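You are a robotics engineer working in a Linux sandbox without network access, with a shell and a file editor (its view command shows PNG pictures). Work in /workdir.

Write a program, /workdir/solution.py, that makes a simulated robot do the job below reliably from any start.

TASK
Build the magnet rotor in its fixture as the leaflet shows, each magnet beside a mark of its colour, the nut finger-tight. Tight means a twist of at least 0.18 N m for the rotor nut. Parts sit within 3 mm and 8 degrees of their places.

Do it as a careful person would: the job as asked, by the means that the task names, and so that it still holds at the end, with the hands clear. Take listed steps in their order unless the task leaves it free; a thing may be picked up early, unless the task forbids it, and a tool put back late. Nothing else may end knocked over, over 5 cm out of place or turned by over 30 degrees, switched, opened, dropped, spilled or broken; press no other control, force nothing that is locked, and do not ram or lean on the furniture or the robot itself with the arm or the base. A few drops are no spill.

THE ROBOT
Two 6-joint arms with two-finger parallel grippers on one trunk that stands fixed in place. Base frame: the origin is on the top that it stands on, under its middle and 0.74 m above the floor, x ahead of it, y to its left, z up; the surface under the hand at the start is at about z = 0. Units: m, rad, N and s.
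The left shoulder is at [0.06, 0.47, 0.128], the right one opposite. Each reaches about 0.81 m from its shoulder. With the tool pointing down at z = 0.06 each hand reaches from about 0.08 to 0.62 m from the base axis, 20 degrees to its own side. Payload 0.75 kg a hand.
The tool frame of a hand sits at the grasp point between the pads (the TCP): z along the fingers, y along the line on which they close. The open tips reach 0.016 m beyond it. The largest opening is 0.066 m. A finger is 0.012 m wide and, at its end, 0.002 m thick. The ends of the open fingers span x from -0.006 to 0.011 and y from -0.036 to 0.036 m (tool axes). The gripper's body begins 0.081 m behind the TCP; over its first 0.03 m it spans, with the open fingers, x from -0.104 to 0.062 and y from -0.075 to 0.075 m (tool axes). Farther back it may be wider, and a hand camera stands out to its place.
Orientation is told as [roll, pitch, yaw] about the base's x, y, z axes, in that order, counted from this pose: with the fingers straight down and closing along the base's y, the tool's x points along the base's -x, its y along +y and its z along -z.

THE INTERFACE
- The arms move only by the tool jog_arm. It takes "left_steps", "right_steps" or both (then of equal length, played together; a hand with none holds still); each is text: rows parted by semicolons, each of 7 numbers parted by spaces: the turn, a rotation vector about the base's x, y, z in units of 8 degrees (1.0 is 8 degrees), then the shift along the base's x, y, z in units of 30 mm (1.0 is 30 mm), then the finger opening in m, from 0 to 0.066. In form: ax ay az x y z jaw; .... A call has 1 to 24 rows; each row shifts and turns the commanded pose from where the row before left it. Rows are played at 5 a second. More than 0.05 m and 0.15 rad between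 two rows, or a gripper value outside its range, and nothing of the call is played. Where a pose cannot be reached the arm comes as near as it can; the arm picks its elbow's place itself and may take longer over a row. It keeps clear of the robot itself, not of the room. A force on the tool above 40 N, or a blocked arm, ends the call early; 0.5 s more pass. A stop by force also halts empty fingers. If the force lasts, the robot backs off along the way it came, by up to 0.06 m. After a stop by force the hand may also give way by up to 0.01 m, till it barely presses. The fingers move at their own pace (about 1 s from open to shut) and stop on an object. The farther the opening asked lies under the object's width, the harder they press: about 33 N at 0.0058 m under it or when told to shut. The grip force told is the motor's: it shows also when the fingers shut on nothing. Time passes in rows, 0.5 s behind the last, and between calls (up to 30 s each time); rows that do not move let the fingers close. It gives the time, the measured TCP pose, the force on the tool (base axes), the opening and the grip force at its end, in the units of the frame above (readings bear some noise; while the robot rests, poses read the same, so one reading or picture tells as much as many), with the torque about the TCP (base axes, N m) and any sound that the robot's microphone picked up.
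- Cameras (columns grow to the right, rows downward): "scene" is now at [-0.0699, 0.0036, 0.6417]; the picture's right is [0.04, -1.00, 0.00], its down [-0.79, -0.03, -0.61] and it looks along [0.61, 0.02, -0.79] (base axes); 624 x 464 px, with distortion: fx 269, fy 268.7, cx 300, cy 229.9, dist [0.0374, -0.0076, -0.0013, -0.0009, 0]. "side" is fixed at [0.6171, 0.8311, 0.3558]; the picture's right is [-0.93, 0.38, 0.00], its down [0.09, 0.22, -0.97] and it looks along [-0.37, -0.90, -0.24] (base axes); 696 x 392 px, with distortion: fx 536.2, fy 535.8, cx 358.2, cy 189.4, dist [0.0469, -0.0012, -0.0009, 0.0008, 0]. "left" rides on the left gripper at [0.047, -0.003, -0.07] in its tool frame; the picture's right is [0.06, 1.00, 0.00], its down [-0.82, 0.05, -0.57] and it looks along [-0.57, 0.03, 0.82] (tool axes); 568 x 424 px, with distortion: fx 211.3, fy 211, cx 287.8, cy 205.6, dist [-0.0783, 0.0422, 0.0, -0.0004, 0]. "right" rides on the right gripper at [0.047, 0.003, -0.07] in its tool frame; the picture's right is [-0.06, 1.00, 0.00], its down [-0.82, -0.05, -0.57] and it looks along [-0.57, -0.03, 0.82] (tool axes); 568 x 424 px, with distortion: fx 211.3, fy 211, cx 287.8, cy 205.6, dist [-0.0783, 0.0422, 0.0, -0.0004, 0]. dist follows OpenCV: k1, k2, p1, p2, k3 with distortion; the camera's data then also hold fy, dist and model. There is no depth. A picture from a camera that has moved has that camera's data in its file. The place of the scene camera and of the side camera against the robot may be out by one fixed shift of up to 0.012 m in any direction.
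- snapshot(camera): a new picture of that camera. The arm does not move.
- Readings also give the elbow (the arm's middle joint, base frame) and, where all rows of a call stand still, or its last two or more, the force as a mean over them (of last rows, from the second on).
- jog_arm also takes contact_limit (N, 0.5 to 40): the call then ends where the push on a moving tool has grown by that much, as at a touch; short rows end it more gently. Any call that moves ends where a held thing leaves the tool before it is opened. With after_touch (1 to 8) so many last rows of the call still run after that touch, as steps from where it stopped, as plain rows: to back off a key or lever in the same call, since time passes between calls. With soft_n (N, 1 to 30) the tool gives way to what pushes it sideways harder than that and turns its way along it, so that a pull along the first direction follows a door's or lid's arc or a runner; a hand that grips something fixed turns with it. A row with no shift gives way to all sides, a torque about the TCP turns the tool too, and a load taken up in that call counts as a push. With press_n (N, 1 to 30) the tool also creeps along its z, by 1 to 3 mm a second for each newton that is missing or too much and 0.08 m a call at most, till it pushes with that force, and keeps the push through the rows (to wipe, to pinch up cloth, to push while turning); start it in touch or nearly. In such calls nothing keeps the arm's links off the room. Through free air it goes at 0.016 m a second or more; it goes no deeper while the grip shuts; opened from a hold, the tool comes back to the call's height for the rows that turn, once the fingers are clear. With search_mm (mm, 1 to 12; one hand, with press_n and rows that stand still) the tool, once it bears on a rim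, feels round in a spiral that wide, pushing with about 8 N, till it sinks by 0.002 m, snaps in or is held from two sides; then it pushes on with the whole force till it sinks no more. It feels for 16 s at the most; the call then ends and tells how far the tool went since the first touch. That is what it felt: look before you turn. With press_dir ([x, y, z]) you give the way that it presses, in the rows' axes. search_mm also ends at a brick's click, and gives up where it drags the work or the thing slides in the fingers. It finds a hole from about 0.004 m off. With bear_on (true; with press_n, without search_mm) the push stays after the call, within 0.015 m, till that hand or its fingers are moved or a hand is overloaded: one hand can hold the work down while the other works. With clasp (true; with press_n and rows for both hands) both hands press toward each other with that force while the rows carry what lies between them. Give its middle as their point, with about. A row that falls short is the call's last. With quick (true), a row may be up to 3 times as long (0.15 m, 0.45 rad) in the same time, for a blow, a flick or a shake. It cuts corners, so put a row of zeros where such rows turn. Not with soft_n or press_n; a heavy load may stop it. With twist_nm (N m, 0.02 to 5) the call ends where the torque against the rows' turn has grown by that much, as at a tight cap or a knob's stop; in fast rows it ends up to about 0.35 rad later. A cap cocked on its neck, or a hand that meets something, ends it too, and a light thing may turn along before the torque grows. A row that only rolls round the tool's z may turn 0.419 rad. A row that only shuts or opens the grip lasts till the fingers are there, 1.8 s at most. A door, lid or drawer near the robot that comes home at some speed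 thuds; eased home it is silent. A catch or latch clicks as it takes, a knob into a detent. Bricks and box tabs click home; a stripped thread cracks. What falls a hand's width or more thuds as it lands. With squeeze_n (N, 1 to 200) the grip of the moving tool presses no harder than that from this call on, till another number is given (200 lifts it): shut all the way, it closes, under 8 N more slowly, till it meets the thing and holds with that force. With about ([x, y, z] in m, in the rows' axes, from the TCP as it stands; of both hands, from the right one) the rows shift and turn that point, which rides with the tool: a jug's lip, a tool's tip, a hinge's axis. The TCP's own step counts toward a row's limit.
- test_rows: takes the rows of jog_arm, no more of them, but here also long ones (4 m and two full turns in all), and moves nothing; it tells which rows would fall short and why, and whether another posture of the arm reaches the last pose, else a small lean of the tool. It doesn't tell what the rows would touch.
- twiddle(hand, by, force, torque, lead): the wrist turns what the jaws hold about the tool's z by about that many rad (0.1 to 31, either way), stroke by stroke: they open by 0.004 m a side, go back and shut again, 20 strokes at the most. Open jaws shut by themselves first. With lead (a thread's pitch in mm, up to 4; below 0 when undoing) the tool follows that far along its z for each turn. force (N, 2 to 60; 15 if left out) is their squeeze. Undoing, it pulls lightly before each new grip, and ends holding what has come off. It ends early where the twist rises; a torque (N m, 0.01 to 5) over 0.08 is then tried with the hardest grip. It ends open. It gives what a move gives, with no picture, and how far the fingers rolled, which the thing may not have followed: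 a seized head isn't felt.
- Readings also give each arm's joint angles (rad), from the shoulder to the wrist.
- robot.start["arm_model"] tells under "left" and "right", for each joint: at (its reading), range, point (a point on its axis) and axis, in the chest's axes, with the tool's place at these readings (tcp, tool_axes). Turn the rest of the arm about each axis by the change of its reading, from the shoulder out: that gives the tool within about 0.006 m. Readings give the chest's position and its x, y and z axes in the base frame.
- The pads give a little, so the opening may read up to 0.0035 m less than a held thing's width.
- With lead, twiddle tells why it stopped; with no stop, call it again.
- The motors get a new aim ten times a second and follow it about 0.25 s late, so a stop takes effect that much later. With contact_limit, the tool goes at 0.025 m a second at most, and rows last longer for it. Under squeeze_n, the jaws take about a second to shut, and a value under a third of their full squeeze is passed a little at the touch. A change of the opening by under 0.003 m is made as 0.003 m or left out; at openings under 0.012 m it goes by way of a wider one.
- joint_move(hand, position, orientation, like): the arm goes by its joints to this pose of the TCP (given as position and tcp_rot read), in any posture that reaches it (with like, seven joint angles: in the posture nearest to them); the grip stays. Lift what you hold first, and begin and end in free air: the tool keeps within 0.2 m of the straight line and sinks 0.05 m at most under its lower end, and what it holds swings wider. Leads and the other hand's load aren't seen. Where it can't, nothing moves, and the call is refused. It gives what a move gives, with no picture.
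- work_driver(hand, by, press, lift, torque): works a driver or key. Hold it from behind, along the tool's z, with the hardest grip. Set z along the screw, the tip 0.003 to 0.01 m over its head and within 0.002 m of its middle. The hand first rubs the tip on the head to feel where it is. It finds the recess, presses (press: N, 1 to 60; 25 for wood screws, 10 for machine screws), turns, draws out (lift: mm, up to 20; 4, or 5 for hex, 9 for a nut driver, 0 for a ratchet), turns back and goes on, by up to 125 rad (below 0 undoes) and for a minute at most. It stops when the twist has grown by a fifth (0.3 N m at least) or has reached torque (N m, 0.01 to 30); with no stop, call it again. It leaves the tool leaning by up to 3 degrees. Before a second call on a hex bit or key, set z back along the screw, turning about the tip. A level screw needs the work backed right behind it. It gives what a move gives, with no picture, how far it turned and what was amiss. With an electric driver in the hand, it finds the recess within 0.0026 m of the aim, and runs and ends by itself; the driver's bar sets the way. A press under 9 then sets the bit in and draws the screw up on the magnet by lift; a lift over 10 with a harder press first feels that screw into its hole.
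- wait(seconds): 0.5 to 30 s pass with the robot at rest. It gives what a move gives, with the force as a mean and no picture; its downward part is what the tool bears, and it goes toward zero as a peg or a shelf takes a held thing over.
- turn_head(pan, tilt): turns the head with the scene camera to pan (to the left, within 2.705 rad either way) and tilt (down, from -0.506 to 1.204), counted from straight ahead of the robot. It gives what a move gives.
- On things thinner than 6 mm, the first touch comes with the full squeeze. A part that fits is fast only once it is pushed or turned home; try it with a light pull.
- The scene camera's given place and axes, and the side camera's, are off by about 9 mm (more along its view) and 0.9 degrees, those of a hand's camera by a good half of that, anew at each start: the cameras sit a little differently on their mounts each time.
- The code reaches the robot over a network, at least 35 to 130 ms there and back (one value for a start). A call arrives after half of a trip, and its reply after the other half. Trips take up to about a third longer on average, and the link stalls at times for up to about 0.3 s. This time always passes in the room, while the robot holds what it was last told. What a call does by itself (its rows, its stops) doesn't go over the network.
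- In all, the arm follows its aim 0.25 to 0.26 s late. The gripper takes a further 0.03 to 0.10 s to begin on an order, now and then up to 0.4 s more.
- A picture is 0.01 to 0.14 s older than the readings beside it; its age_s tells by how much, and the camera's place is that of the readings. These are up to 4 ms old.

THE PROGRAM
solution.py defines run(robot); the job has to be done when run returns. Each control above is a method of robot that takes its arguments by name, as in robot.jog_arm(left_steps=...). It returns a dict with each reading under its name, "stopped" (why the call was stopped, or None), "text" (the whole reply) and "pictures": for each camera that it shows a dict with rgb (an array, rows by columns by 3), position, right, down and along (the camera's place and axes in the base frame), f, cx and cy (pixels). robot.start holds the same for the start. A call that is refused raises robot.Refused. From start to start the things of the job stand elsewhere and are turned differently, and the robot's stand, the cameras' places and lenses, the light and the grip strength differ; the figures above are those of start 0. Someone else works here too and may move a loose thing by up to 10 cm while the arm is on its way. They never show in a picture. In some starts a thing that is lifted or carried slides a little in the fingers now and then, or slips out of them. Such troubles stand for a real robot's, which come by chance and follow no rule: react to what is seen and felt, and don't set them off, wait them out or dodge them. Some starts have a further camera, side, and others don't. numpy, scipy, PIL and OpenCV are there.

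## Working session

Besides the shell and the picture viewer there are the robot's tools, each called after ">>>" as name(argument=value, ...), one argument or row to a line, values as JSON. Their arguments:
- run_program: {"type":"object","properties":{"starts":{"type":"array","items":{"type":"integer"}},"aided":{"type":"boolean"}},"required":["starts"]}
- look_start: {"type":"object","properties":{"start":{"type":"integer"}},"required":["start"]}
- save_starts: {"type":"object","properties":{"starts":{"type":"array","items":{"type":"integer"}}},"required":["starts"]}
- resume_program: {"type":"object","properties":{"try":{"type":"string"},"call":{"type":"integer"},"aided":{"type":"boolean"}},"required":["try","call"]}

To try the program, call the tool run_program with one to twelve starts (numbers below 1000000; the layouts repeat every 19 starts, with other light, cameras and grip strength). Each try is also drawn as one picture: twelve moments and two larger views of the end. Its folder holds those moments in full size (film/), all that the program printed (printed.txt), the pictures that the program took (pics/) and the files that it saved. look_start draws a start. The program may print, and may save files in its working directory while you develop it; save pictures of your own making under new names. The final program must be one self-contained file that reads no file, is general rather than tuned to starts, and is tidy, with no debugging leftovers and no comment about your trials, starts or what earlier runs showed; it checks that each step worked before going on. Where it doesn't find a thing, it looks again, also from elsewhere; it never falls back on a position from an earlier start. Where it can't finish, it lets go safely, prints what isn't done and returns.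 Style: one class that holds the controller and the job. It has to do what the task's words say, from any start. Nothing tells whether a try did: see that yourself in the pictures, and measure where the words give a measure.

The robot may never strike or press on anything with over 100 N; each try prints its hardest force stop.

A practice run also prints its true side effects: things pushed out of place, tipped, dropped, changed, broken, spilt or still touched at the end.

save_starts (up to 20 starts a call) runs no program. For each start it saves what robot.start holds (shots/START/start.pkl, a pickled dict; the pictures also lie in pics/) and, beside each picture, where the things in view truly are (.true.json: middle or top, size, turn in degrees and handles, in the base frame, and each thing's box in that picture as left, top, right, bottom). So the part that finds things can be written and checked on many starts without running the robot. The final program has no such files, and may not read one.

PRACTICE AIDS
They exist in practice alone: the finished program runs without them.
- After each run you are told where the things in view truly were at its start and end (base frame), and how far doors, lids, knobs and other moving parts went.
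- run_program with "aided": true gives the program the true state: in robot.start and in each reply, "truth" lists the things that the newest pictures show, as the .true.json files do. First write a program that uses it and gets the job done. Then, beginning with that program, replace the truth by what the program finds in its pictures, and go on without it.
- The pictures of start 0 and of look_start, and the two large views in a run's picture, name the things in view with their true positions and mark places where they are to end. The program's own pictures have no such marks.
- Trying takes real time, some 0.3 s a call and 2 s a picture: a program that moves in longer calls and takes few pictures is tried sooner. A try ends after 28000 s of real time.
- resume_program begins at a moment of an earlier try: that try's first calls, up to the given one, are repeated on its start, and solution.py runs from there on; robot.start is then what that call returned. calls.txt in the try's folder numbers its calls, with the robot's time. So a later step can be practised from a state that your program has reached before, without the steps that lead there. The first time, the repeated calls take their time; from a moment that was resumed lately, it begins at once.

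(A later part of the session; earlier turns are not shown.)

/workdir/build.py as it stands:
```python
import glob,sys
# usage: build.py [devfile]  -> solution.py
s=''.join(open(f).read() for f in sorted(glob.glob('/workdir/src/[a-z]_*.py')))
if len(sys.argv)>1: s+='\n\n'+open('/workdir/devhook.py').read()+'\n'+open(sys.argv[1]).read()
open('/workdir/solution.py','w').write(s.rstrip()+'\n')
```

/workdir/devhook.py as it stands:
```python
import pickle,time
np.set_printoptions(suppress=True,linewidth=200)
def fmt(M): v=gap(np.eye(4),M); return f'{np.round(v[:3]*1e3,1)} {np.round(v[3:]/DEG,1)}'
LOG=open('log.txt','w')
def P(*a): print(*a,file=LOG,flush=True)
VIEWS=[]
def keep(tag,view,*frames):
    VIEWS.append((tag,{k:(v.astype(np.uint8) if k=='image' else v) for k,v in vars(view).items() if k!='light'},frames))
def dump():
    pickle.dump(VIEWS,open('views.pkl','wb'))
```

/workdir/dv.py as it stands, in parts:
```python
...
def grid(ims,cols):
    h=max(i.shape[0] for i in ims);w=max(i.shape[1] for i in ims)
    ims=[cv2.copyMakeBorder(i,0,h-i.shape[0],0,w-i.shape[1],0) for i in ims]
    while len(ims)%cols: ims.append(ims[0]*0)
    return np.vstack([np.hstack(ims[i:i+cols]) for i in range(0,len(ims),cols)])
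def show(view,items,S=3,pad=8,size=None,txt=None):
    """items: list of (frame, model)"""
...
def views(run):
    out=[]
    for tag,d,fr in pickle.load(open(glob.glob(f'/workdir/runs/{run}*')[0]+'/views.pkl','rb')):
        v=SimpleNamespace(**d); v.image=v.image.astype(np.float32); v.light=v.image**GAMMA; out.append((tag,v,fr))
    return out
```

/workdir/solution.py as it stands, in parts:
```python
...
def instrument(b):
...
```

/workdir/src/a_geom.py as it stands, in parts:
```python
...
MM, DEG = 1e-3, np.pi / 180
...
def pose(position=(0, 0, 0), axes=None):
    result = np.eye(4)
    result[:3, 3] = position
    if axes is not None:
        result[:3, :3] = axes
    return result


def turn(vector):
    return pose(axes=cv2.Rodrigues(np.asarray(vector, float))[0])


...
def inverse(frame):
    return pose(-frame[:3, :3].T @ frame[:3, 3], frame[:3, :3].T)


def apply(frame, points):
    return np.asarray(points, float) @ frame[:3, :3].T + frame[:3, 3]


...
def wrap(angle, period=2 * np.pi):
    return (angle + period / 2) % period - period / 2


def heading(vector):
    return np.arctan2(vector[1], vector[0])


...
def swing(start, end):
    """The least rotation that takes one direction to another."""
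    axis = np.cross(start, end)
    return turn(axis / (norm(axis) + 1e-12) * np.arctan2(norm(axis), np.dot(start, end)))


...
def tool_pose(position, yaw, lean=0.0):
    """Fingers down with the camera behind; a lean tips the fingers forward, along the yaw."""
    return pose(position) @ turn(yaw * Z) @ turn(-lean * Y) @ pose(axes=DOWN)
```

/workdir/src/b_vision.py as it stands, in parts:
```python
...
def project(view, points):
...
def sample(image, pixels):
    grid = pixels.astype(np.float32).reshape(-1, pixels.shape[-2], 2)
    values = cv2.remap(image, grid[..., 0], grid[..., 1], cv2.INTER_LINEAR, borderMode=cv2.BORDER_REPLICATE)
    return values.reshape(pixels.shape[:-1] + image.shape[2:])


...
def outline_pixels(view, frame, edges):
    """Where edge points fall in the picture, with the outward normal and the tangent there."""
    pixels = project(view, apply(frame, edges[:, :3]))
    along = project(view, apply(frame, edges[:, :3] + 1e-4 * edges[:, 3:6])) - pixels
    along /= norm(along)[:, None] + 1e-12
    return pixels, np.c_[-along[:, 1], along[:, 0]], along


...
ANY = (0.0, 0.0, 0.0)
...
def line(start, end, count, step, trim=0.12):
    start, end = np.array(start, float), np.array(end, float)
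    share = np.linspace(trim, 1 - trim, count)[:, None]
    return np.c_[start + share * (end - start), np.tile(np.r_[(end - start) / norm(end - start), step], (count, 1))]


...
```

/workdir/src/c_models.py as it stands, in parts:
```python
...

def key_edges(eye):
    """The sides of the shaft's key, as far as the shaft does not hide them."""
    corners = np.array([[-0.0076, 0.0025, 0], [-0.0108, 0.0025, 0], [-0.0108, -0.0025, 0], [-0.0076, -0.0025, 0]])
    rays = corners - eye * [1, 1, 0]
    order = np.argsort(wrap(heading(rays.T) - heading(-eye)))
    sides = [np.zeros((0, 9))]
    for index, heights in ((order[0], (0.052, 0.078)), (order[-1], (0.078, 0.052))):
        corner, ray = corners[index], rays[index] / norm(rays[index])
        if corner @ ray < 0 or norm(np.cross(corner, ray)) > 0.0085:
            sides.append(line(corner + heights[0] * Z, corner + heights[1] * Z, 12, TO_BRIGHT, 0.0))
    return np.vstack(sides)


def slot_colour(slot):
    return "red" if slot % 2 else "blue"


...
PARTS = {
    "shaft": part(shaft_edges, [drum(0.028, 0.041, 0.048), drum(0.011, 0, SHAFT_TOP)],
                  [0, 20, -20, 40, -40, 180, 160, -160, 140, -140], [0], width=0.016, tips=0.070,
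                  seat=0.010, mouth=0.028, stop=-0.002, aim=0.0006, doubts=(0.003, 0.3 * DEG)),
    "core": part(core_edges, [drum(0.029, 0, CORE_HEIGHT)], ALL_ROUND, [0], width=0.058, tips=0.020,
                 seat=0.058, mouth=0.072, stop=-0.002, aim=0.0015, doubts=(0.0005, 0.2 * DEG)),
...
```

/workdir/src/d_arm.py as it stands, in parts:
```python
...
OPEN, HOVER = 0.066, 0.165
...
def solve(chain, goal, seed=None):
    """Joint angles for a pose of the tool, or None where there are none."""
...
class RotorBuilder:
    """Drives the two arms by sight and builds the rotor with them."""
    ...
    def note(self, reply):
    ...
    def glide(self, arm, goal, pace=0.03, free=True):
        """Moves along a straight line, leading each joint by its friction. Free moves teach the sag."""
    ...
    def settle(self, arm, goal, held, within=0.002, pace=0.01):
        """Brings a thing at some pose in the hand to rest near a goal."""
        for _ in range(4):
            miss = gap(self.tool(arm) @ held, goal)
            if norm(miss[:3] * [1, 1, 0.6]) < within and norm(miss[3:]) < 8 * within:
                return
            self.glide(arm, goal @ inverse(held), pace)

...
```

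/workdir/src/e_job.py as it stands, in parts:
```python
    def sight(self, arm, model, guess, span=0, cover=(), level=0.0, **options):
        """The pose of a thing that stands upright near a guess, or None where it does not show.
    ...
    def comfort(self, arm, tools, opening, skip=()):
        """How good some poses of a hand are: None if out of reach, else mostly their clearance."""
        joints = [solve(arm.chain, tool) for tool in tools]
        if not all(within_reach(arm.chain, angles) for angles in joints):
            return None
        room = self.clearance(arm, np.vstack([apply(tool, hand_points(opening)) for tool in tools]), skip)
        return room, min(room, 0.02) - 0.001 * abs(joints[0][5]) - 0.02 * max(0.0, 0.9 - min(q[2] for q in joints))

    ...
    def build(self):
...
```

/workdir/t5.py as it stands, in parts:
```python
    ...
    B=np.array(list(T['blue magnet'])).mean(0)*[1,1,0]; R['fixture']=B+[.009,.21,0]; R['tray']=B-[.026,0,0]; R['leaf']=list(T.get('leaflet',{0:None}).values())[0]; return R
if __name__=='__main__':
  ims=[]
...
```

View /workdir/v/a.png

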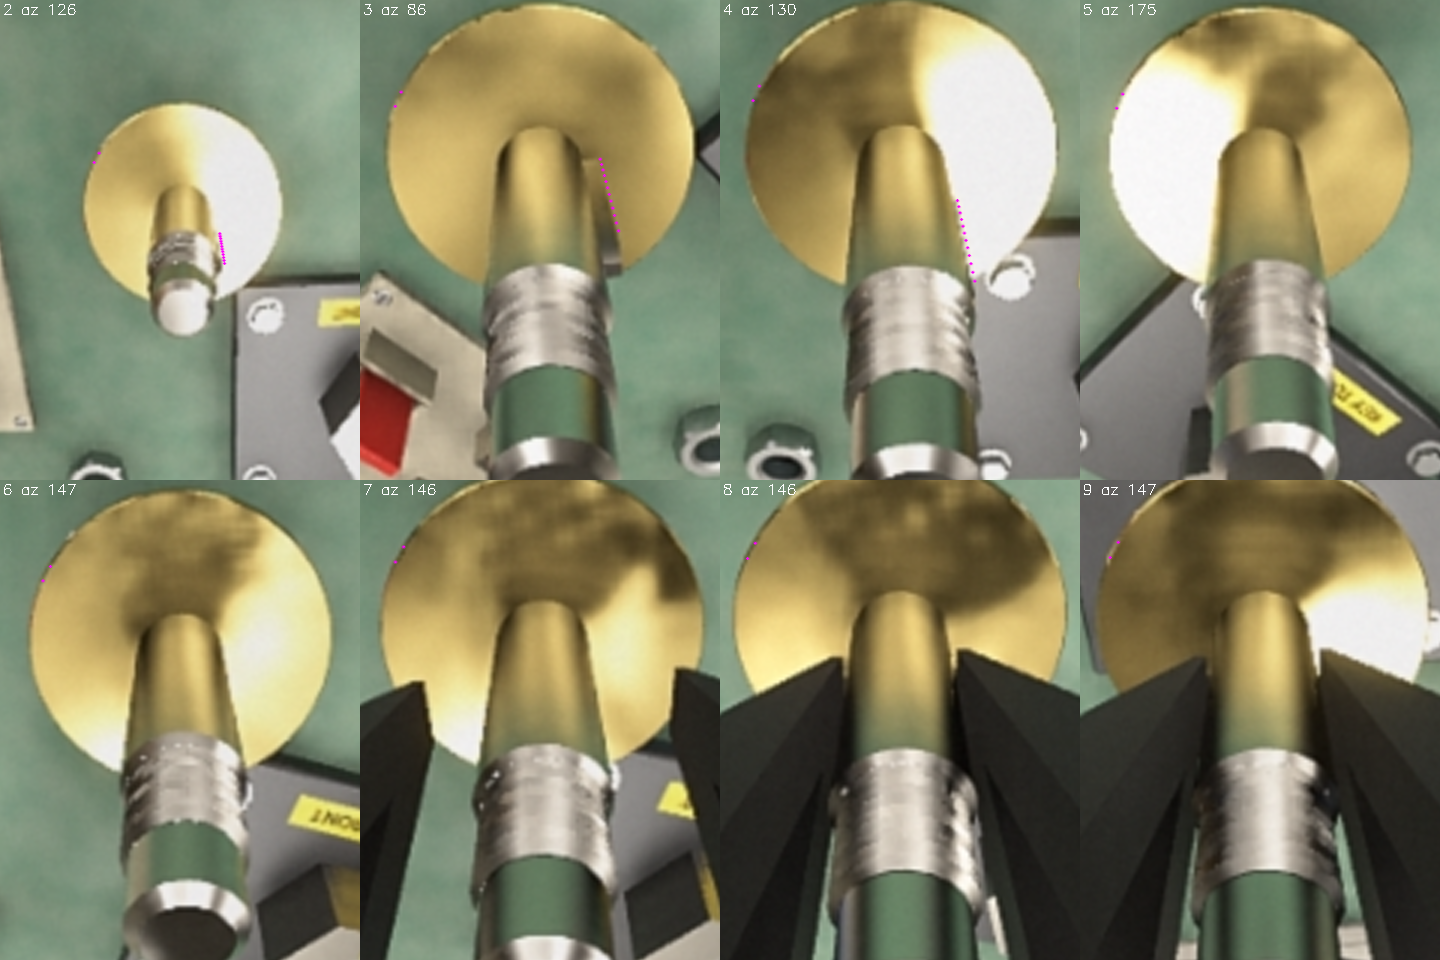

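```bash
cd /workdir && sed -n '1,/^def run/p' d6.py | sed '$d' > dinst.py && cat > d6.py <<'E'
def run(robot):
    b=RotorBuilder(robot); instrument(b)
    try: b.build()
    except Exception: P(traceback.format_exc()[-900:]); print('FAILED',traceback.format_exc()[-200:])
    finally: dump()
E
cat dinst.py >> devhook.py && rm dinst.py && cat > d8.py <<'E'
class Done(Exception): pass
def run(robot):
    b=RotorBuilder(robot); instrument(b)
    def fk(arm,where):
        tools = [tool_pose(where[:3, 3] + 0.095 * Z, yaw) for yaw in np.radians(np.arange(0, 360, 30))]
        tools = [tool for tool in tools if (b.comfort(arm, [tool], OPEN, ("shaft",)) or [0])[0] > 0.008]
        tools.sort(key=lambda tool: solve(arm.chain, tool)[5] * -np.sign(arm.joints[5] + 1e-9))
        b.settle(arm, pose(where[:3, 3] + 0.095 * Z, b.tool(arm)[:3, :3]), np.eye(4), 0.004, 0.02)
        n=len(VIEWS)
        for tool in tools:
            b.glide(arm, pose(where[:3, 3] + 0.095 * Z, tool[:3, :3]))
            seen = b.sight(arm, shaft_edges, pose(where[:3, 3]), 10, level=where[2, 3], doubts=PARTS["shaft"].doubts)
            if seen is not None: where = pose(seen[:3, 3])
        del VIEWS[:n]
        b.note(r:=robot.snapshot(camera='scene')) if 0 else None
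        pickle.dump(robot.snapshot(camera='scene')['truth'],open('truth.pkl','wb'))
        raise Done
    b.find_key=fk
    try: b.build()
    except Done: pass
    except Exception: P(traceback.format_exc()[-900:]); print('FAILED',traceback.format_exc()[-200:])
    finally: dump()
E
python build.py d8.py
```

```text
(no output)
```

>>> run_program(
  starts=[0,1,2,3,4,5,6,8,9,10,12,13],
  aided=true,
)

```text
start 0: the program ran to its end; ended at 41 s after 33 calls; force stops 0; side effects: none; picture: runs/018_start0/film.png
truly, at the start (base frame, m): collared shaft middle [0.295, -0.2, 0.06], turned -121.0 degrees; rotor core middle [0.263, 0.075, 0.02], turned -37.0 degrees; red magnet middle [0.149, -0.266, 0.026], turned -90.0 degrees; blue magnet middle [0.201, -0.266, 0.026], turned -90.0 degrees; red magnet middle [0.149, -0.31, 0.026], turned -90.0 degrees; blue magnet middle [0.201, -0.31, 0.026], turned -90.0 degrees; red magnet middle [0.149, -0.354, 0.026], turned -90.0 degrees; blue magnet middle [0.201, -0.354, 0.026], turned -90.0 degrees; balance ring middle [0.292, 0.217, 0.005], turned 112.0 degrees; rotor nut middle [0.202, -0.195, 0.006], turned -6.0 degrees; leaflet middle [0.533, -0.206, 0.133], turned -105.0 degrees
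truly, at the end (base frame, m): collared shaft middle [0.295, -0.2, 0.06], turned -121.0 degrees; rotor core middle [0.263, 0.075, 0.02], turned -37.0 degrees; red magnet middle [0.149, -0.266, 0.026], turned -90.0 degrees; blue magnet middle [0.201, -0.266, 0.026], turned -90.0 degrees; red magnet middle [0.149, -0.31, 0.026], turned -90.0 degrees; blue magnet middle [0.201, -0.31, 0.026], turned -90.0 degrees; red magnet middle [0.149, -0.354, 0.026], turned -90.0 degrees; blue magnet middle [0.201, -0.354, 0.026], turned -90.0 degrees; balance ring middle [0.292, 0.217, 0.005], turned 112.0 degrees; rotor nut middle [0.202, -0.195, 0.006], turned -6.0 degrees; leaflet middle [0.533, -0.206, 0.133], turned -105.0 degrees

start 1: the program ran to its end; ended at 54 s after 43 calls; force stops 0; side effects: none; picture: runs/018_start1/film.png
truly, at the start (base frame, m): collared shaft middle [0.179, 0.198, 0.066], turned -153.0 degrees; rotor core middle [-0.075, 0.245, 0.02], turned 172.0 degrees; red magnet middle [0.099, -0.116, 0.026], turned -90.0 degrees; blue magnet middle [0.151, -0.116, 0.026], turned -90.0 degrees; red magnet middle [0.099, -0.16, 0.026], turned -90.0 degrees; blue magnet middle [0.151, -0.16, 0.026], turned -90.0 degrees; red magnet middle [0.099, -0.204, 0.026], turned -90.0 degrees; blue magnet middle [0.151, -0.204, 0.026], turned -90.0 degrees; balance ring middle [0.29, 0.099, 0.005], turned -122.0 degrees; rotor nut middle [0.109, -0.056, 0.006], turned -108.0 degrees; leaflet middle [0.501, -0.052, 0.133], turned -99.0 degrees
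truly, at the end (base frame, m): collared shaft middle [0.179, 0.198, 0.066], turned -153.0 degrees; rotor core middle [-0.075, 0.245, 0.02], turned 172.0 degrees; red magnet middle [0.099, -0.116, 0.026], turned -90.0 degrees; blue magnet middle [0.151, -0.116, 0.026], turned -90.0 degrees; red magnet middle [0.099, -0.16, 0.026], turned -90.0 degrees; blue magnet middle [0.151, -0.16, 0.026], turned -90.0 degrees; red magnet middle [0.099, -0.204, 0.026], turned -90.0 degrees; blue magnet middle [0.151, -0.204, 0.026], turned -90.0 degrees; balance ring middle [0.29, 0.099, 0.005], turned -122.0 degrees; rotor nut middle [0.109, -0.056, 0.006], turned -108.0 degrees; leaflet middle [0.501, -0.052, 0.133], turned -99.0 degrees

start 2: the program ran to its end; ended at 50 s after 43 calls; force stops 0; side effects: none; picture: runs/018_start2/film.png
truly, at the start (base frame, m): collared shaft middle [0.227, 0.152, 0.06], turned 60.0 degrees; rotor core middle [0.243, 0.244, 0.02], turned -19.0 degrees; red magnet middle [0.049, -0.166, 0.026], turned -90.0 degrees; blue magnet middle [0.101, -0.166, 0.026], turned -90.0 degrees; red magnet middle [0.049, -0.21, 0.026], turned -90.0 degrees; blue magnet middle [0.101, -0.21, 0.026], turned -90.0 degrees; red magnet middle [0.049, -0.254, 0.026], turned -90.0 degrees; blue magnet middle [0.101, -0.254, 0.026], turned -90.0 degrees; balance ring middle [0.252, -0.007, 0.005], turned -12.0 degrees; rotor nut middle [0.227, -0.234, 0.006], turned -161.0 degrees; leaflet middle [0.44, -0.059, 0.133], turned -82.0 degrees
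truly, at the end (base frame, m): collared shaft middle [0.227, 0.152, 0.06], turned 60.0 degrees; rotor core middle [0.243, 0.244, 0.02], turned -19.0 degrees; red magnet middle [0.049, -0.166, 0.026], turned -90.0 degrees; blue magnet middle [0.101, -0.166, 0.026], turned -90.0 degrees; red magnet middle [0.049, -0.21, 0.026], turned -90.0 degrees; blue magnet middle [0.101, -0.21, 0.026], turned -90.0 degrees; red magnet middle [0.049, -0.254, 0.026], turned -90.0 degrees; blue magnet middle [0.101, -0.254, 0.026], turned -90.0 degrees; balance ring middle [0.252, -0.007, 0.005], turned -12.0 degrees; rotor nut middle [0.227, -0.234, 0.006], turned -161.0 degrees; leaflet middle [0.44, -0.059, 0.133], turned -82.0 degrees

start 3: the program ran to its end; ended at 52 s after 42 calls; force stops 0; side effects: none; picture: runs/018_start3/film.png
truly, at the start (base frame, m): collared shaft middle [0.278, 0.014, 0.06], turned -176.0 degrees; rotor core middle [0.345, 0.145, 0.02], turned -2.0 degrees; red magnet middle [0.149, -0.066, 0.026], turned -90.0 degrees; blue magnet middle [0.201, -0.066, 0.026], turned -90.0 degrees; red magnet middle [0.149, -0.11, 0.026], turned -90.0 degrees; blue magnet middle [0.201, -0.11, 0.026], turned -90.0 degrees; red magnet middle [0.149, -0.154, 0.026], turned -90.0 degrees; blue magnet middle [0.201, -0.154, 0.026], turned -90.0 degrees; balance ring middle [0.324, 0.336, 0.005], turned 130.0 degrees; rotor nut middle [0.345, -0.031, 0.006], turned -144.0 degrees; leaflet middle [0.535, 0.112, 0.133], turned -95.0 degrees
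truly, at the end (base frame, m): collared shaft middle [0.278, 0.014, 0.06], turned -176.0 degrees; rotor core middle [0.345, 0.145, 0.02], turned -2.0 degrees; red magnet middle [0.149, -0.066, 0.026], turned -90.0 degrees; blue magnet middle [0.201, -0.066, 0.026], turned -90.0 degrees; red magnet middle [0.149, -0.11, 0.026], turned -90.0 degrees; blue magnet middle [0.201, -0.11, 0.026], turned -90.0 degrees; red magnet middle [0.149, -0.154, 0.026], turned -90.0 degrees; blue magnet middle [0.201, -0.154, 0.026], turned -90.0 degrees; balance ring middle [0.324, 0.336, 0.005], turned 130.0 degrees; rotor nut middle [0.345, -0.031, 0.006], turned -144.0 degrees; leaflet middle [0.535, 0.112, 0.133], turned -95.0 degrees

start 4: the program ran to its end; ended at 59 s after 45 calls; force stops 0; side effects: none; picture: runs/018_start4/film.png
truly, at the start (base frame, m): collared shaft middle [0.433, 0.143, 0.06], turned -127.0 degrees; rotor core middle [0.31, 0.261, 0.02], turned 79.0 degrees; red magnet middle [0.249, -0.216, 0.026], turned -90.0 degrees; blue magnet middle [0.301, -0.216, 0.026], turned -90.0 degrees; red magnet middle [0.249, -0.26, 0.026], turned -90.0 degrees; blue magnet middle [0.301, -0.26, 0.026], turned -90.0 degrees; red magnet middle [0.249, -0.304, 0.026], turned -90.0 degrees; blue magnet middle [0.301, -0.304, 0.026], turned -90.0 degrees; balance ring middle [0.414, -0.017, 0.005], turned 2.0 degrees; rotor nut middle [0.378, -0.237, 0.006], turned -126.0 degrees; leaflet middle [0.608, 0.059, 0.133], turned -89.0 degrees
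truly, at the end (base frame, m): collared shaft middle [0.433, 0.143, 0.06], turned -127.0 degrees; rotor core middle [0.31, 0.261, 0.02], turned 79.0 degrees; red magnet middle [0.249, -0.216, 0.026], turned -90.0 degrees; blue magnet middle [0.301, -0.216, 0.026], turned -90.0 degrees; red magnet middle [0.249, -0.26, 0.026], turned -90.0 degrees; blue magnet middle [0.301, -0.26, 0.026], turned -90.0 degrees; red magnet middle [0.249, -0.304, 0.026], turned -90.0 degrees; blue magnet middle [0.301, -0.304, 0.026], turned -90.0 degrees; balance ring middle [0.414, -0.017, 0.005], turned 2.0 degrees; rotor nut middle [0.378, -0.237, 0.006], turned -126.0 degrees; leaflet middle [0.608, 0.059, 0.133], turned -89.0 degrees

start 5: the program ran to its end; ended at 39 s after 32 calls; force stops 0; side effects: none; picture: runs/018_start5/film.png
truly, at the start (base frame, m): collared shaft middle [0.149, -0.102, 0.06], turned -114.0 degrees; rotor core middle [0.052, 0.253, 0.02], turned -87.0 degrees; red magnet middle [0.149, -0.216, 0.026], turned -90.0 degrees; blue magnet middle [0.201, -0.216, 0.026], turned -90.0 degrees; red magnet middle [0.149, -0.26, 0.026], turned -90.0 degrees; blue magnet middle [0.201, -0.26, 0.026], turned -90.0 degrees; red magnet middle [0.149, -0.304, 0.026], turned -90.0 degrees; blue magnet middle [0.201, -0.304, 0.026], turned -90.0 degrees; balance ring middle [0.178, 0.284, 0.005], turned 105.0 degrees; rotor nut middle [0.3, -0.098, 0.006], turned 67.0 degrees; leaflet middle [0.482, -0.087, 0.133], turned -74.0 degrees
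truly, at the end (base frame, m): collared shaft middle [0.149, -0.102, 0.06], turned -114.0 degrees; rotor core middle [0.052, 0.253, 0.02], turned -87.0 degrees; red magnet middle [0.149, -0.216, 0.026], turned -90.0 degrees; blue magnet middle [0.201, -0.216, 0.026], turned -90.0 degrees; red magnet middle [0.149, -0.26, 0.026], turned -90.0 degrees; blue magnet middle [0.201, -0.26, 0.026], turned -90.0 degrees; red magnet middle [0.149, -0.304, 0.026], turned -90.0 degrees; blue magnet middle [0.201, -0.304, 0.026], turned -90.0 degrees; balance ring middle [0.178, 0.284, 0.005], turned 105.0 degrees; rotor nut middle [0.3, -0.098, 0.006], turned 67.0 degrees; leaflet middle [0.482, -0.087, 0.133], turned -74.0 degrees

start 6: the program ran to its end; ended at 55 s after 45 calls; force stops 0; side effects: none; picture: runs/018_start6/film.png
truly, at the start (base frame, m): collared shaft middle [0.404, 0.146, 0.06], turned 32.0 degrees; rotor core middle [0.417, -0.032, 0.02], turned -18.0 degrees; red magnet middle [0.249, -0.166, 0.026], turned -90.0 degrees; blue magnet middle [0.301, -0.166, 0.026], turned -90.0 degrees; red magnet middle [0.249, -0.21, 0.026], turned -90.0 degrees; blue magnet middle [0.301, -0.21, 0.026], turned -90.0 degrees; red magnet middle [0.249, -0.254, 0.026], turned -90.0 degrees; blue magnet middle [0.301, -0.254, 0.026], turned -90.0 degrees; balance ring middle [0.359, 0.395, 0.005], turned 118.0 degrees; rotor nut middle [0.48, -0.234, 0.006], turned -174.0 degrees; leaflet middle [0.621, 0.08, 0.133], turned -92.0 degrees
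truly, at the end (base frame, m): collared shaft middle [0.404, 0.146, 0.06], turned 32.0 degrees; rotor core middle [0.417, -0.032, 0.02], turned -18.0 degrees; red magnet middle [0.249, -0.166, 0.026], turned -90.0 degrees; blue magnet middle [0.301, -0.166, 0.026], turned -90.0 degrees; red magnet middle [0.249, -0.21, 0.026], turned -90.0 degrees; blue magnet middle [0.301, -0.21, 0.026], turned -90.0 degrees; red magnet middle [0.249, -0.254, 0.026], turned -90.0 degrees; blue magnet middle [0.301, -0.254, 0.026], turned -90.0 degrees; balance ring middle [0.359, 0.395, 0.005], turned 118.0 degrees; rotor nut middle [0.48, -0.234, 0.006], turned -174.0 degrees; leaflet middle [0.621, 0.08, 0.133], turned -92.0 degrees

start 8: the program ran to its end; ended at 53 s after 43 calls; force stops 0; side effects: none; picture: runs/018_start8/film.png
truly, at the start (base frame, m): collared shaft middle [0.439, 0.186, 0.06], turned 159.0 degrees; rotor core middle [0.516, 0.294, 0.02], turned -58.0 degrees; red magnet middle [0.299, -0.116, 0.026], turned -90.0 degrees; blue magnet middle [0.351, -0.116, 0.026], turned -90.0 degrees; red magnet middle [0.299, -0.16, 0.026], turned -90.0 degrees; blue magnet middle [0.351, -0.16, 0.026], turned -90.0 degrees; red magnet middle [0.299, -0.204, 0.026], turned -90.0 degrees; blue magnet middle [0.351, -0.204, 0.026], turned -90.0 degrees; balance ring middle [0.141, 0.152, 0.005], turned 32.0 degrees; rotor nut middle [0.416, -0.176, 0.006], turned -136.0 degrees; leaflet middle [0.657, -0.004, 0.133], turned -76.0 degrees
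truly, at the end (base frame, m): collared shaft middle [0.439, 0.186, 0.06], turned 159.0 degrees; rotor core middle [0.516, 0.294, 0.02], turned -58.0 degrees; red magnet middle [0.299, -0.116, 0.026], turned -90.0 degrees; blue magnet middle [0.351, -0.116, 0.026], turned -90.0 degrees; red magnet middle [0.299, -0.16, 0.026], turned -90.0 degrees; blue magnet middle [0.351, -0.16, 0.026], turned -90.0 degrees; red magnet middle [0.299, -0.204, 0.026], turned -90.0 degrees; blue magnet middle [0.351, -0.204, 0.026], turned -90.0 degrees; balance ring middle [0.141, 0.152, 0.005], turned 32.0 degrees; rotor nut middle [0.416, -0.176, 0.006], turned -136.0 degrees; leaflet middle [0.657, -0.004, 0.133], turned -76.0 degrees

start 9: the program ran to its end; ended at 51 s after 43 calls; force stops 0; side effects: none; picture: runs/018_start9/film.png
truly, at the start (base frame, m): collared shaft middle [0.143, -0.018, 0.06], turned 71.0 degrees; rotor core middle [0.353, 0.277, 0.02], turned 13.0 degrees; red magnet middle [0.249, -0.166, 0.026], turned -90.0 degrees; blue magnet middle [0.301, -0.166, 0.026], turned -90.0 degrees; red magnet middle [0.249, -0.21, 0.026], turned -90.0 degrees; blue magnet middle [0.301, -0.21, 0.026], turned -90.0 degrees; red magnet middle [0.249, -0.254, 0.026], turned -90.0 degrees; blue magnet middle [0.301, -0.254, 0.026], turned -90.0 degrees; balance ring middle [0.255, 0.277, 0.005], turned -28.0 degrees; rotor nut middle [0.302, -0.081, 0.006], turned -151.0 degrees; leaflet middle [0.565, 0.035, 0.133], turned -85.0 degrees
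truly, at the end (base frame, m): collared shaft middle [0.143, -0.018, 0.06], turned 71.0 degrees; rotor core middle [0.353, 0.277, 0.02], turned 13.0 degrees; red magnet middle [0.249, -0.166, 0.026], turned -90.0 degrees; blue magnet middle [0.301, -0.166, 0.026], turned -90.0 degrees; red magnet middle [0.249, -0.21, 0.026], turned -90.0 degrees; blue magnet middle [0.301, -0.21, 0.026], turned -90.0 degrees; red magnet middle [0.249, -0.254, 0.026], turned -90.0 degrees; blue magnet middle [0.301, -0.254, 0.026], turned -90.0 degrees; balance ring middle [0.255, 0.277, 0.005], turned -28.0 degrees; rotor nut middle [0.302, -0.081, 0.006], turned -151.0 degrees; leaflet middle [0.565, 0.035, 0.133], turned -85.0 degrees

start 10: the program ran to its end; ended at 38 s after 32 calls; force stops 0; side effects: none; picture: runs/018_start10/film.png
truly, at the start (base frame, m): collared shaft middle [0.186, -0.147, 0.06], turned 101.0 degrees; rotor core middle [0.102, -0.136, 0.02], turned -180.0 degrees; red magnet middle [0.149, -0.216, 0.026], turned -90.0 degrees; blue magnet middle [0.201, -0.216, 0.026], turned -90.0 degrees; red magnet middle [0.149, -0.26, 0.026], turned -90.0 degrees; blue magnet middle [0.201, -0.26, 0.026], turned -90.0 degrees; red magnet middle [0.149, -0.304, 0.026], turned -90.0 degrees; blue magnet middle [0.201, -0.304, 0.026], turned -90.0 degrees; balance ring middle [0.197, 0.239, 0.005], turned 26.0 degrees; rotor nut middle [0.275, -0.173, 0.006], turned 105.0 degrees; leaflet middle [0.47, -0.141, 0.133], turned -81.0 degrees
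truly, at the end (base frame, m): collared shaft middle [0.186, -0.147, 0.06], turned 101.0 degrees; rotor core middle [0.102, -0.136, 0.02], turned -180.0 degrees; red magnet middle [0.149, -0.216, 0.026], turned -90.0 degrees; blue magnet middle [0.201, -0.216, 0.026], turned -90.0 degrees; red magnet middle [0.149, -0.26, 0.026], turned -90.0 degrees; blue magnet middle [0.201, -0.26, 0.026], turned -90.0 degrees; red magnet middle [0.149, -0.304, 0.026], turned -90.0 degrees; blue magnet middle [0.201, -0.304, 0.026], turned -90.0 degrees; balance ring middle [0.197, 0.239, 0.005], turned 26.0 degrees; rotor nut middle [0.275, -0.173, 0.006], turned 105.0 degrees; leaflet middle [0.47, -0.141, 0.133], turned -81.0 degrees

start 12: the program ran to its end; ended at 53 s after 43 calls; force stops 0; side effects: none; picture: runs/018_start12/film.png
truly, at the start (base frame, m): collared shaft middle [0.401, 0.202, 0.06], turned 57.0 degrees; rotor core middle [0.111, 0.323, 0.02], turned -139.0 degrees; red magnet middle [0.249, -0.116, 0.026], turned -90.0 degrees; blue magnet middle [0.301, -0.116, 0.026], turned -90.0 degrees; red magnet middle [0.249, -0.16, 0.026], turned -90.0 degrees; blue magnet middle [0.301, -0.16, 0.026], turned -90.0 degrees; red magnet middle [0.249, -0.204, 0.026], turned -90.0 degrees; blue magnet middle [0.301, -0.204, 0.026], turned -90.0 degrees; balance ring middle [0.13, 0.154, 0.005], turned 129.0 degrees; rotor nut middle [0.409, 0.023, 0.006], turned -75.0 degrees; leaflet middle [0.587, 0.118, 0.133], turned -97.0 degrees
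truly, at the end (base frame, m): collared shaft middle [0.401, 0.202, 0.06], turned 57.0 degrees; rotor core middle [0.111, 0.323, 0.02], turned -139.0 degrees; red magnet middle [0.249, -0.116, 0.026], turned -90.0 degrees; blue magnet middle [0.301, -0.116, 0.026], turned -90.0 degrees; red magnet middle [0.249, -0.16, 0.026], turned -90.0 degrees; blue magnet middle [0.301, -0.16, 0.026], turned -90.0 degrees; red magnet middle [0.249, -0.204, 0.026], turned -90.0 degrees; blue magnet middle [0.301, -0.204, 0.026], turned -90.0 degrees; balance ring middle [0.13, 0.154, 0.005], turned 129.0 degrees; rotor nut middle [0.409, 0.023, 0.006], turned -75.0 degrees; leaflet middle [0.587, 0.118, 0.133], turned -97.0 degrees

start 13: the program ran to its end; ended at 36 s after 30 calls; force stops 0; side effects: none; picture: runs/018_start13/film.png
truly, at the start (base frame, m): collared shaft middle [0.124, -0.077, 0.06], turned 140.0 degrees; rotor core middle [0.16, 0.09, 0.02], turned 34.0 degrees; red magnet middle [0.149, -0.166, 0.026], turned -90.0 degrees; blue magnet middle [0.201, -0.166, 0.026], turned -90.0 degrees; red magnet middle [0.149, -0.21, 0.026], turned -90.0 degrees; blue magnet middle [0.201, -0.21, 0.026], turned -90.0 degrees; red magnet middle [0.149, -0.254, 0.026], turned -90.0 degrees; blue magnet middle [0.201, -0.254, 0.026], turned -90.0 degrees; balance ring middle [0.251, 0.236, 0.005], turned -158.0 degrees; rotor nut middle [0.25, -0.12, 0.006], turned 9.0 degrees; leaflet middle [0.5, -0.051, 0.133], turned -83.0 degrees
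truly, at the end (base frame, m): collared shaft middle [0.124, -0.077, 0.06], turned 140.0 degrees; rotor core middle [0.16, 0.09, 0.02], turned 34.0 degrees; red magnet middle [0.149, -0.166, 0.026], turned -90.0 degrees; blue magnet middle [0.201, -0.166, 0.026], turned -90.0 degrees; red magnet middle [0.149, -0.21, 0.026], turned -90.0 degrees; blue magnet middle [0.201, -0.21, 0.026], turned -90.0 degrees; red magnet middle [0.149, -0.254, 0.026], turned -90.0 degrees; blue magnet middle [0.201, -0.254, 0.026], turned -90.0 degrees; balance ring middle [0.251, 0.236, 0.005], turned -158.0 degrees; rotor nut middle [0.25, -0.12, 0.006], turned 9.0 degrees; leaflet middle [0.5, -0.051, 0.133], turned -83.0 degrees
```

```bash
cd /workdir && cat > t8.py <<'E'
from dv import *
YAW={0:-121,1:-153,2:60,3:-176,4:-127,5:-114,6:32,8:159,9:71,10:101,12:57,13:140}
D={}
for s,y in YAW.items():
    D[s]=[(v,pose(fr[0][:3,3])@swing(Z,fr[0][:3,2])@turn((y+90)*DEG*Z)) for tag,v,fr in views(f'018_start{s}/')]
if __name__=='__main__':
  ims=[]
  for s in (0,2,3,4,8,12):
    az=np.array([np.degrees(heading(-apply(inverse(f),v.pose[:3,3]))) for v,f in D[s]]); print(s,len(az))
    for want in (-100,-65,-35,0,35,65,100):
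        i=np.abs(wrap(az-want,360)).argmin(); v,f=D[s][i]
        c=project(v,apply(f,[0,0,.066])).astype(int); im=show(v,[],S=2,pad=None)
        ims.append(im[max(c[1]-45,0)*2:(c[1]+55)*2,(c[0]-50)*2:(c[0]+50)*2].copy()); cv2.putText(ims[-1],f'{s} az {az[i]:.0f}',(2,14),0,.5,(255,0,255))
  cv2.imwrite('v/a.png',grid(ims,7))
E
sed -i "s#glob.glob(f'/workdir/runs/{run}\*')\[0\]#glob.glob(f'/workdir/runs/{run}'+'*'*(run[-1]!='/'))[0]#" dv.py; python t8.py
```

```text
0 6
2 11
3 11
4 12
8 11
12 11
```

View /workdir/v/a.png

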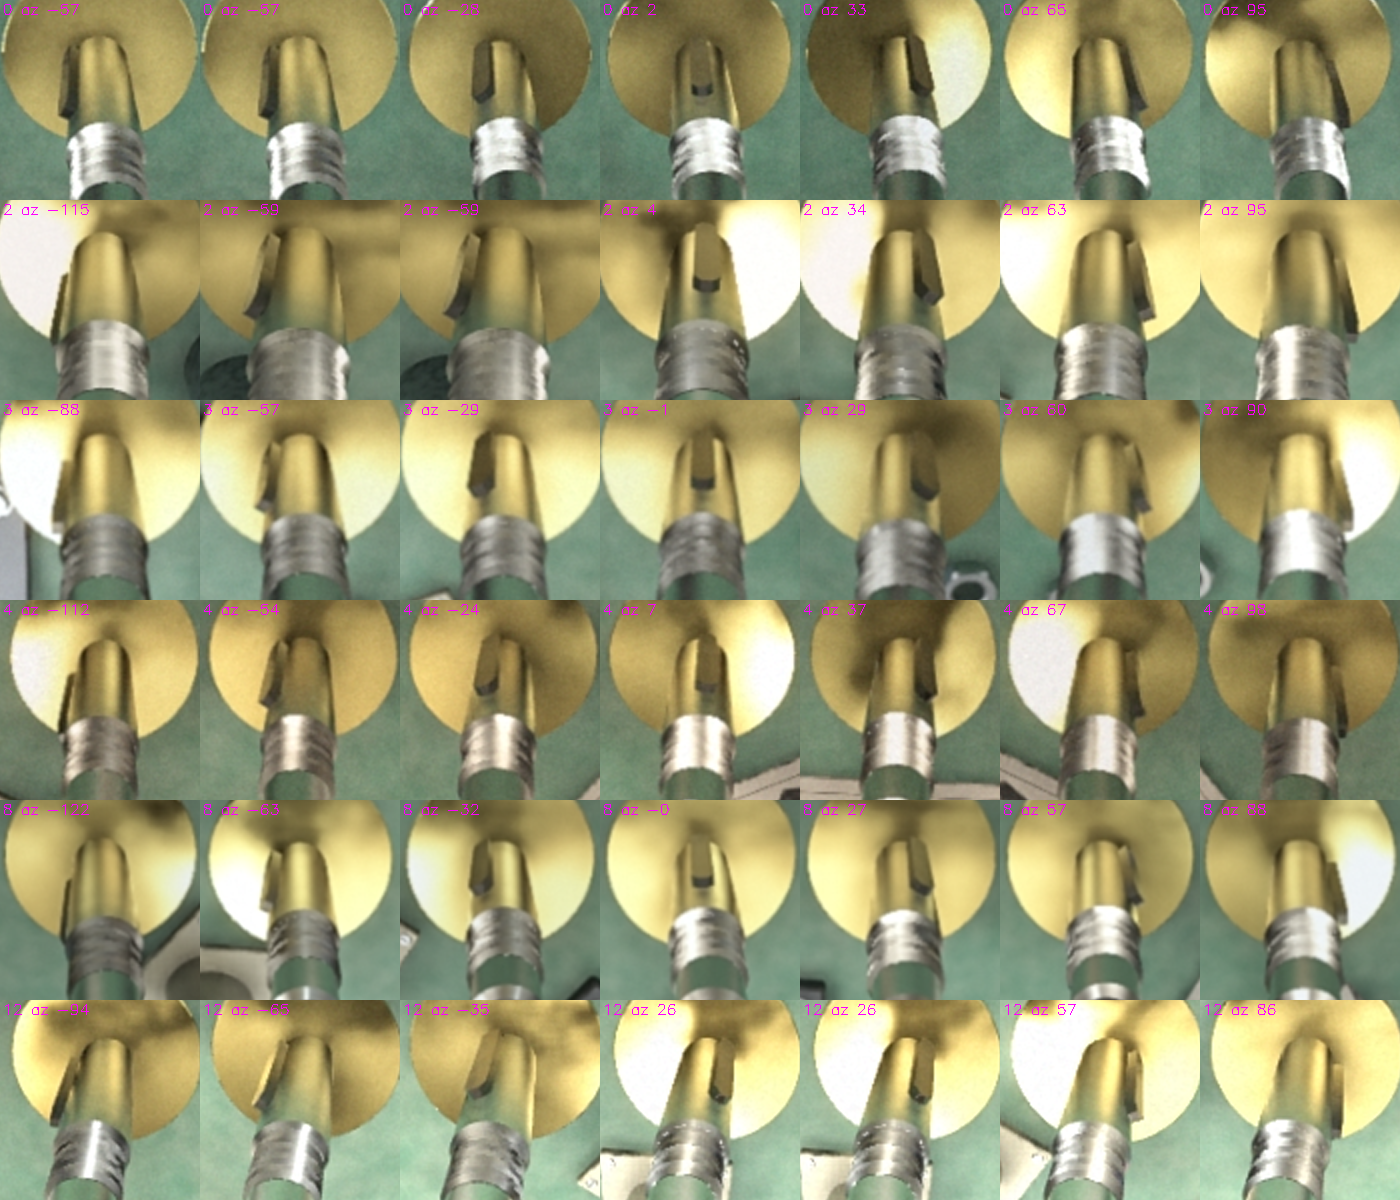

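```bash
cd /workdir && cat > t9.py <<'E'
from t8 import *
def key_contrast(view, shaft):
    eye = apply(inverse(shaft), view.pose[:3, 3])
    aside=heading(-eye)
    if abs(aside) > LIM*DEG: return np.zeros(3)
    corners = np.array([[-0.0076, 0.0025, 0], [-0.0108, 0.0025, 0], [-0.0108, -0.0025, 0], [-0.0076, -0.0025, 0]])
    order = np.argsort(wrap(heading((corners - eye).T) - heading(-eye)))
    edges = np.vstack([line(corners[order[0]] + 0.054 * Z, corners[order[0]] + 0.080 * Z, 10, ANY),
        line(corners[order[-1]] + 0.080 * Z, corners[order[-1]] + 0.054 * Z, 10, ANY),
        line(corners[A] + H * Z, corners[3-A] + H * Z, 10, ANY,.2)])
    pixels, out, _ = outline_pixels(view, shaft, edges)
    inner, outer = np.log(sample(view.image, np.stack([pixels - W * out, pixels + W * out]))[..., :2].mean(-1) + 10)
    return (outer - inner).reshape(3, -1).mean(1)
angles=np.arange(0,360,2)*DEG
LIM=50;W=2.;H=.082;A=0
for s in (0,3,12):
    for v,f in D[s]:
        c=key_contrast(v,f)
        if c.any(): print(s,round(np.degrees(heading(-apply(inverse(f),v.pose[:3,3])))),c.round(2))
for A in (0,3):
 for W in (1.5,2.2):
  for H in (.081,.082):
    R=[]
    for s in D:
        C=np.array([[key_contrast(v,f@turn(a*Z)) for a in angles] for v,f in D[s]])
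        S=np.minimum(np.clip(C[...,:2],-.4,.3).sum(-1),2*C[...,2]).clip(0,1).sum(0)
        S=(2*S+np.roll(S,1)+np.roll(S,-1))/4
        far=np.abs(wrap(angles))>20*DEG
        R.append((S[~far].max(),S[far].max(),np.degrees(wrap(angles[S.argmax()]))))
    print(A,W,H); print(np.array(R).T.round(2))
E
python t9.py
```

```text
0 -28 [ 0.49  0.97 -0.49]
0 2 [ 0.03 -0.05 -0.42]
0 33 [ 1.33  1.01 -0.43]
3 29 [ 0.39  0.13 -0.51]
3 -1 [ 0.28  0.46 -0.56]
3 -29 [ 0.86  0.67 -0.33]
12 -35 [ 0.32  0.18 -0.37]
12 26 [ 0.85  0.6  -0.54]
0 1.5 0.081
[[   0.      0.39    0.      0.      0.      0.      0.07    0.      0.      0.      0.      0.  ]
 [   0.35    0.44    0.71    0.49    0.72    0.34    0.48    0.43    0.58    0.32    0.55    0.37]
 [ 142.   -160.    138.   -136.    -66.    -56.    134.   -110.     96.     94.    102.     52.  ]]
0 1.5 0.082
[[   0.      0.48    0.      0.01    0.      0.      0.06    0.      0.      0.      0.      0.  ]
 [   0.35    0.43    0.7     0.5     0.72    0.34    0.49    0.43    0.6     0.33    0.56    0.37]
 [ 142.     -4.    138.   -136.    -66.    -56.    134.   -110.     96.     94.    102.     52.  ]]
0 2.2 0.081
[[   0.      0.49    0.      0.03    0.      0.      0.13    0.08    0.      0.      0.      0.  ]
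 [   0.42    0.66    0.91    0.6     0.84    0.36    0.62    0.55    0.71    0.37    0.71    0.49]
 [ -74.   -160.    138.   -136.    -66.    -56.    134.   -110.     96.     94.    100.     52.  ]]
0 2.2 0.082
[[   0.      0.57    0.02    0.05    0.      0.      0.17    0.09    0.      0.      0.      0.  ]
 [   0.4     0.64    0.9     0.6     0.82    0.36    0.63    0.55    0.68    0.37    0.69    0.49]
 [ -74.   -160.    138.   -136.    -66.    -56.    134.   -110.     96.     94.    100.     52.  ]]
3 1.5 0.081
[[  1.28   1.15   0.8    1.44   1.51   1.64   1.14   1.54   0.96   0.     1.03   0.  ]
 [  0.64   0.47   0.67   0.79   0.58   0.49   0.73   0.74   0.74   0.39   0.53   0.23]
 [  2.    -6.     2.     0.    -6.     4.    12.    -4.     2.   152.    -4.    28.  ]]
3 1.5 0.082
[[  1.31   1.15   0.85   1.52   1.56   1.76   1.19   1.62   0.94   0.     1.06   0.  ]
 [  0.7    0.44   0.6    0.72   0.54   0.44   0.72   0.72   0.69   0.39   0.53   0.22]
 [  2.    -6.     0.     0.    -6.     4.     0.    -4.     0.   152.    -4.    28.  ]]
3 2.2 0.081
[[  1.23   1.45   0.91   1.58   1.78   1.96   1.49   1.66   1.31   0.     1.17   0.03]
 [  0.71   0.67   0.84   0.88   0.68   0.56   0.96   0.81   0.89   0.55   0.79   0.31]
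 [  4.    -6.     0.     0.    -6.     6.    12.    -4.     6.   152.    -6.    30.  ]]
3 2.2 0.082
[[  1.23   1.45   0.91   1.59   1.81   2.04   1.47   1.66   1.08   0.     1.17   0.03]
 [  0.72   0.61   0.79   0.88   0.68   0.58   0.96   0.82   0.89   0.52   0.75   0.29]
 [  4.    -6.     0.     0.    -6.     6.    12.    -4.     6.   152.    -6.    28.  ]]
```

```bash
cd /workdir && cat > t9.py <<'E'
from t8 import *
angles=np.arange(-180,180,2)*DEG; zs=np.arange(.094,.05,-.0005)
ims=[]
for s in D:
    acc=0;W=0
    for v,f in D[s]:
        eye=apply(inverse(f),v.pose[:3,3])
        P_=np.stack([-np.cos(angles)[None]*.0094+0*zs[:,None],-np.sin(angles)[None]*.0094+0*zs[:,None],zs[:,None]+0*angles],-1)
        im=np.log(sample(v.image,project(v,apply(f,P_)))+10)
        w=np.clip(1-np.abs(wrap(angles-heading(-eye)))/(55*DEG),0,1)[None,:,None]
        acc=acc+w*im; W=W+w
    im=np.exp(acc/(W+1e-6))[...,::-1]; im=cv2.resize(im.clip(0,255).astype(np.uint8),None,fx=2.5,fy=2,interpolation=cv2.INTER_CUBIC); cv2.putText(im,str(s),(2,14),0,.5,(255,0,255))
    cv2.circle(im,(int(90.5*2.5),49),2,(255,0,255),-1); ims.append(im)
cv2.imwrite('v/a.png',grid(ims,3))
E
python t9.py
```

```text
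(no output)
```

View /workdir/v/a.png

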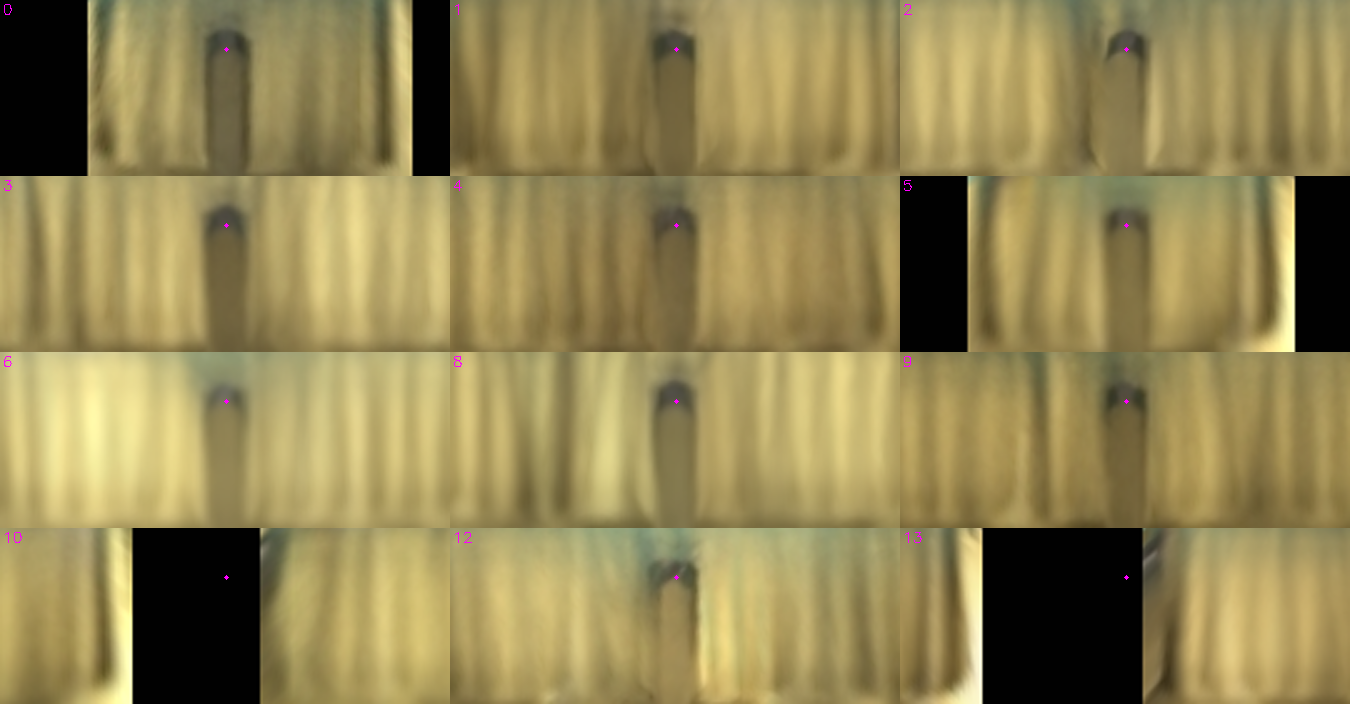

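```bash
cd /workdir && python - <<'E'
p='src/c_models.py'; s=open(p).read()
a=s.index('def key_edges('); b=s.index('def slot_colour(')
s=s[:a]+'''def key_turn(sightings):
    """The turn of the shaft at which pictures show the dark end of its key, and whether they do show it.

    If not, the turn is that of the side which they face least."""
    angles = np.arange(0, 360, 2) * DEG
    heights = np.array([[82, 83.5, 85], [74, 75.5, 77], [89, 90, 91]]) * MM
    points = -0.0094 * np.c_[np.cos(angles), np.sin(angles), 0 * angles] + heights[..., None, None] * Z
    darkness, facing, nearness = 0.0, 0.0, 0.0
    for view, shaft in sightings:
        aside = wrap(angles - heading(-apply(inverse(shaft), view.pose[:3, 3])))
        end, below, above = np.log(sample(view.image, project(view, apply(shaft, points)))[..., 0] + 10).mean(1)
        weight = np.maximum(1 - np.abs(aside) / (55 * DEG), 0)
        darkness, facing, nearness = darkness + weight * (0.4 * below + 0.6 * above - end), facing + weight, nearness + np.cos(aside)
    darkness = darkness / (facing + 0.15)
    darkness = sum(np.roll(darkness, step) * (9 - abs(step)) for step in range(-8, 9)) / 81
    best = darkness.argmax()
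    shown = darkness[best] > 0.14 and facing[best] > 0.4
    return angles[best if shown else nearness.argmin()], shown, darkness


'''+s[b:]
open(p,'w').write(s)
E
cat > t9.py <<'E'
from t8 import *
angles=np.arange(0,360,2)*DEG; far=np.abs(wrap(angles))>25*DEG
for s in D:
    a,ok,d=key_turn(D[s]); a2,ok2,d2=key_turn(D[s][::2]); one=[]; false=0
    for v,f in D[s]:
        az=np.degrees(heading(-apply(inverse(f),v.pose[:3,3]))); a1,ok1,d1=key_turn([(v,f)]); false=max(false,d1[far].max())
        if abs(az)<50 or ok1: one.append(f'{az:.0f}:{np.degrees(wrap(a1)):.0f}/{d1[~far].max():.2f}')
    print(s,ok,round(np.degrees(wrap(a))),d[~far].max().round(2),d[far].max().round(2),'| half',ok2,round(np.degrees(wrap(a2))),'| single false',round(false,2),*one)
E
python t9.py
```

```text
0 True 2 0.34 0.04 | half True 2 | single false 0.04 -28:-4/0.30 2:2/0.34 33:8/0.25
1 True -4 0.43 0.09 | half True -6 | single false 0.15 41:-140/0.08 10:2/0.42 -20:-4/0.45 -49:130/0.38
2 True 2 0.39 0.06 | half True 2 | single false 0.14 34:6/0.27 4:0/0.40
3 True -2 0.4 0.05 | half True -2 | single false 0.09 29:2/0.39 -1:-2/0.42 -29:-4/0.21
4 True 2 0.27 0.03 | half True 0 | single false 0.04 37:6/0.26 7:6/0.18 -24:-4/0.29
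5 True -2 0.26 0.03 | half True -6 | single false 0.07 -41:138/0.24 -9:-8/0.26 20:8/0.17
6 True 2 0.22 0.03 | half True 2 | single false 0.09 -0:2/0.20 -32:-2/0.23 31:8/0.14
8 True -2 0.41 0.06 | half True -2 | single false 0.08 27:0/0.37 -0:-2/0.45 -32:-10/0.21
9 True 0 0.33 0.04 | half True 2 | single false 0.07 21:8/0.25 -9:0/0.35 -39:-8/0.25
10 False -26 0.02 0.03 | half False -40 | single false 0.03
12 True -4 0.34 0.1 | half True -4 | single false 0.14 -35:-12/0.34 26:2/0.31
13 False -50 0.01 0.01 | half False -50 | single false 0.01
```

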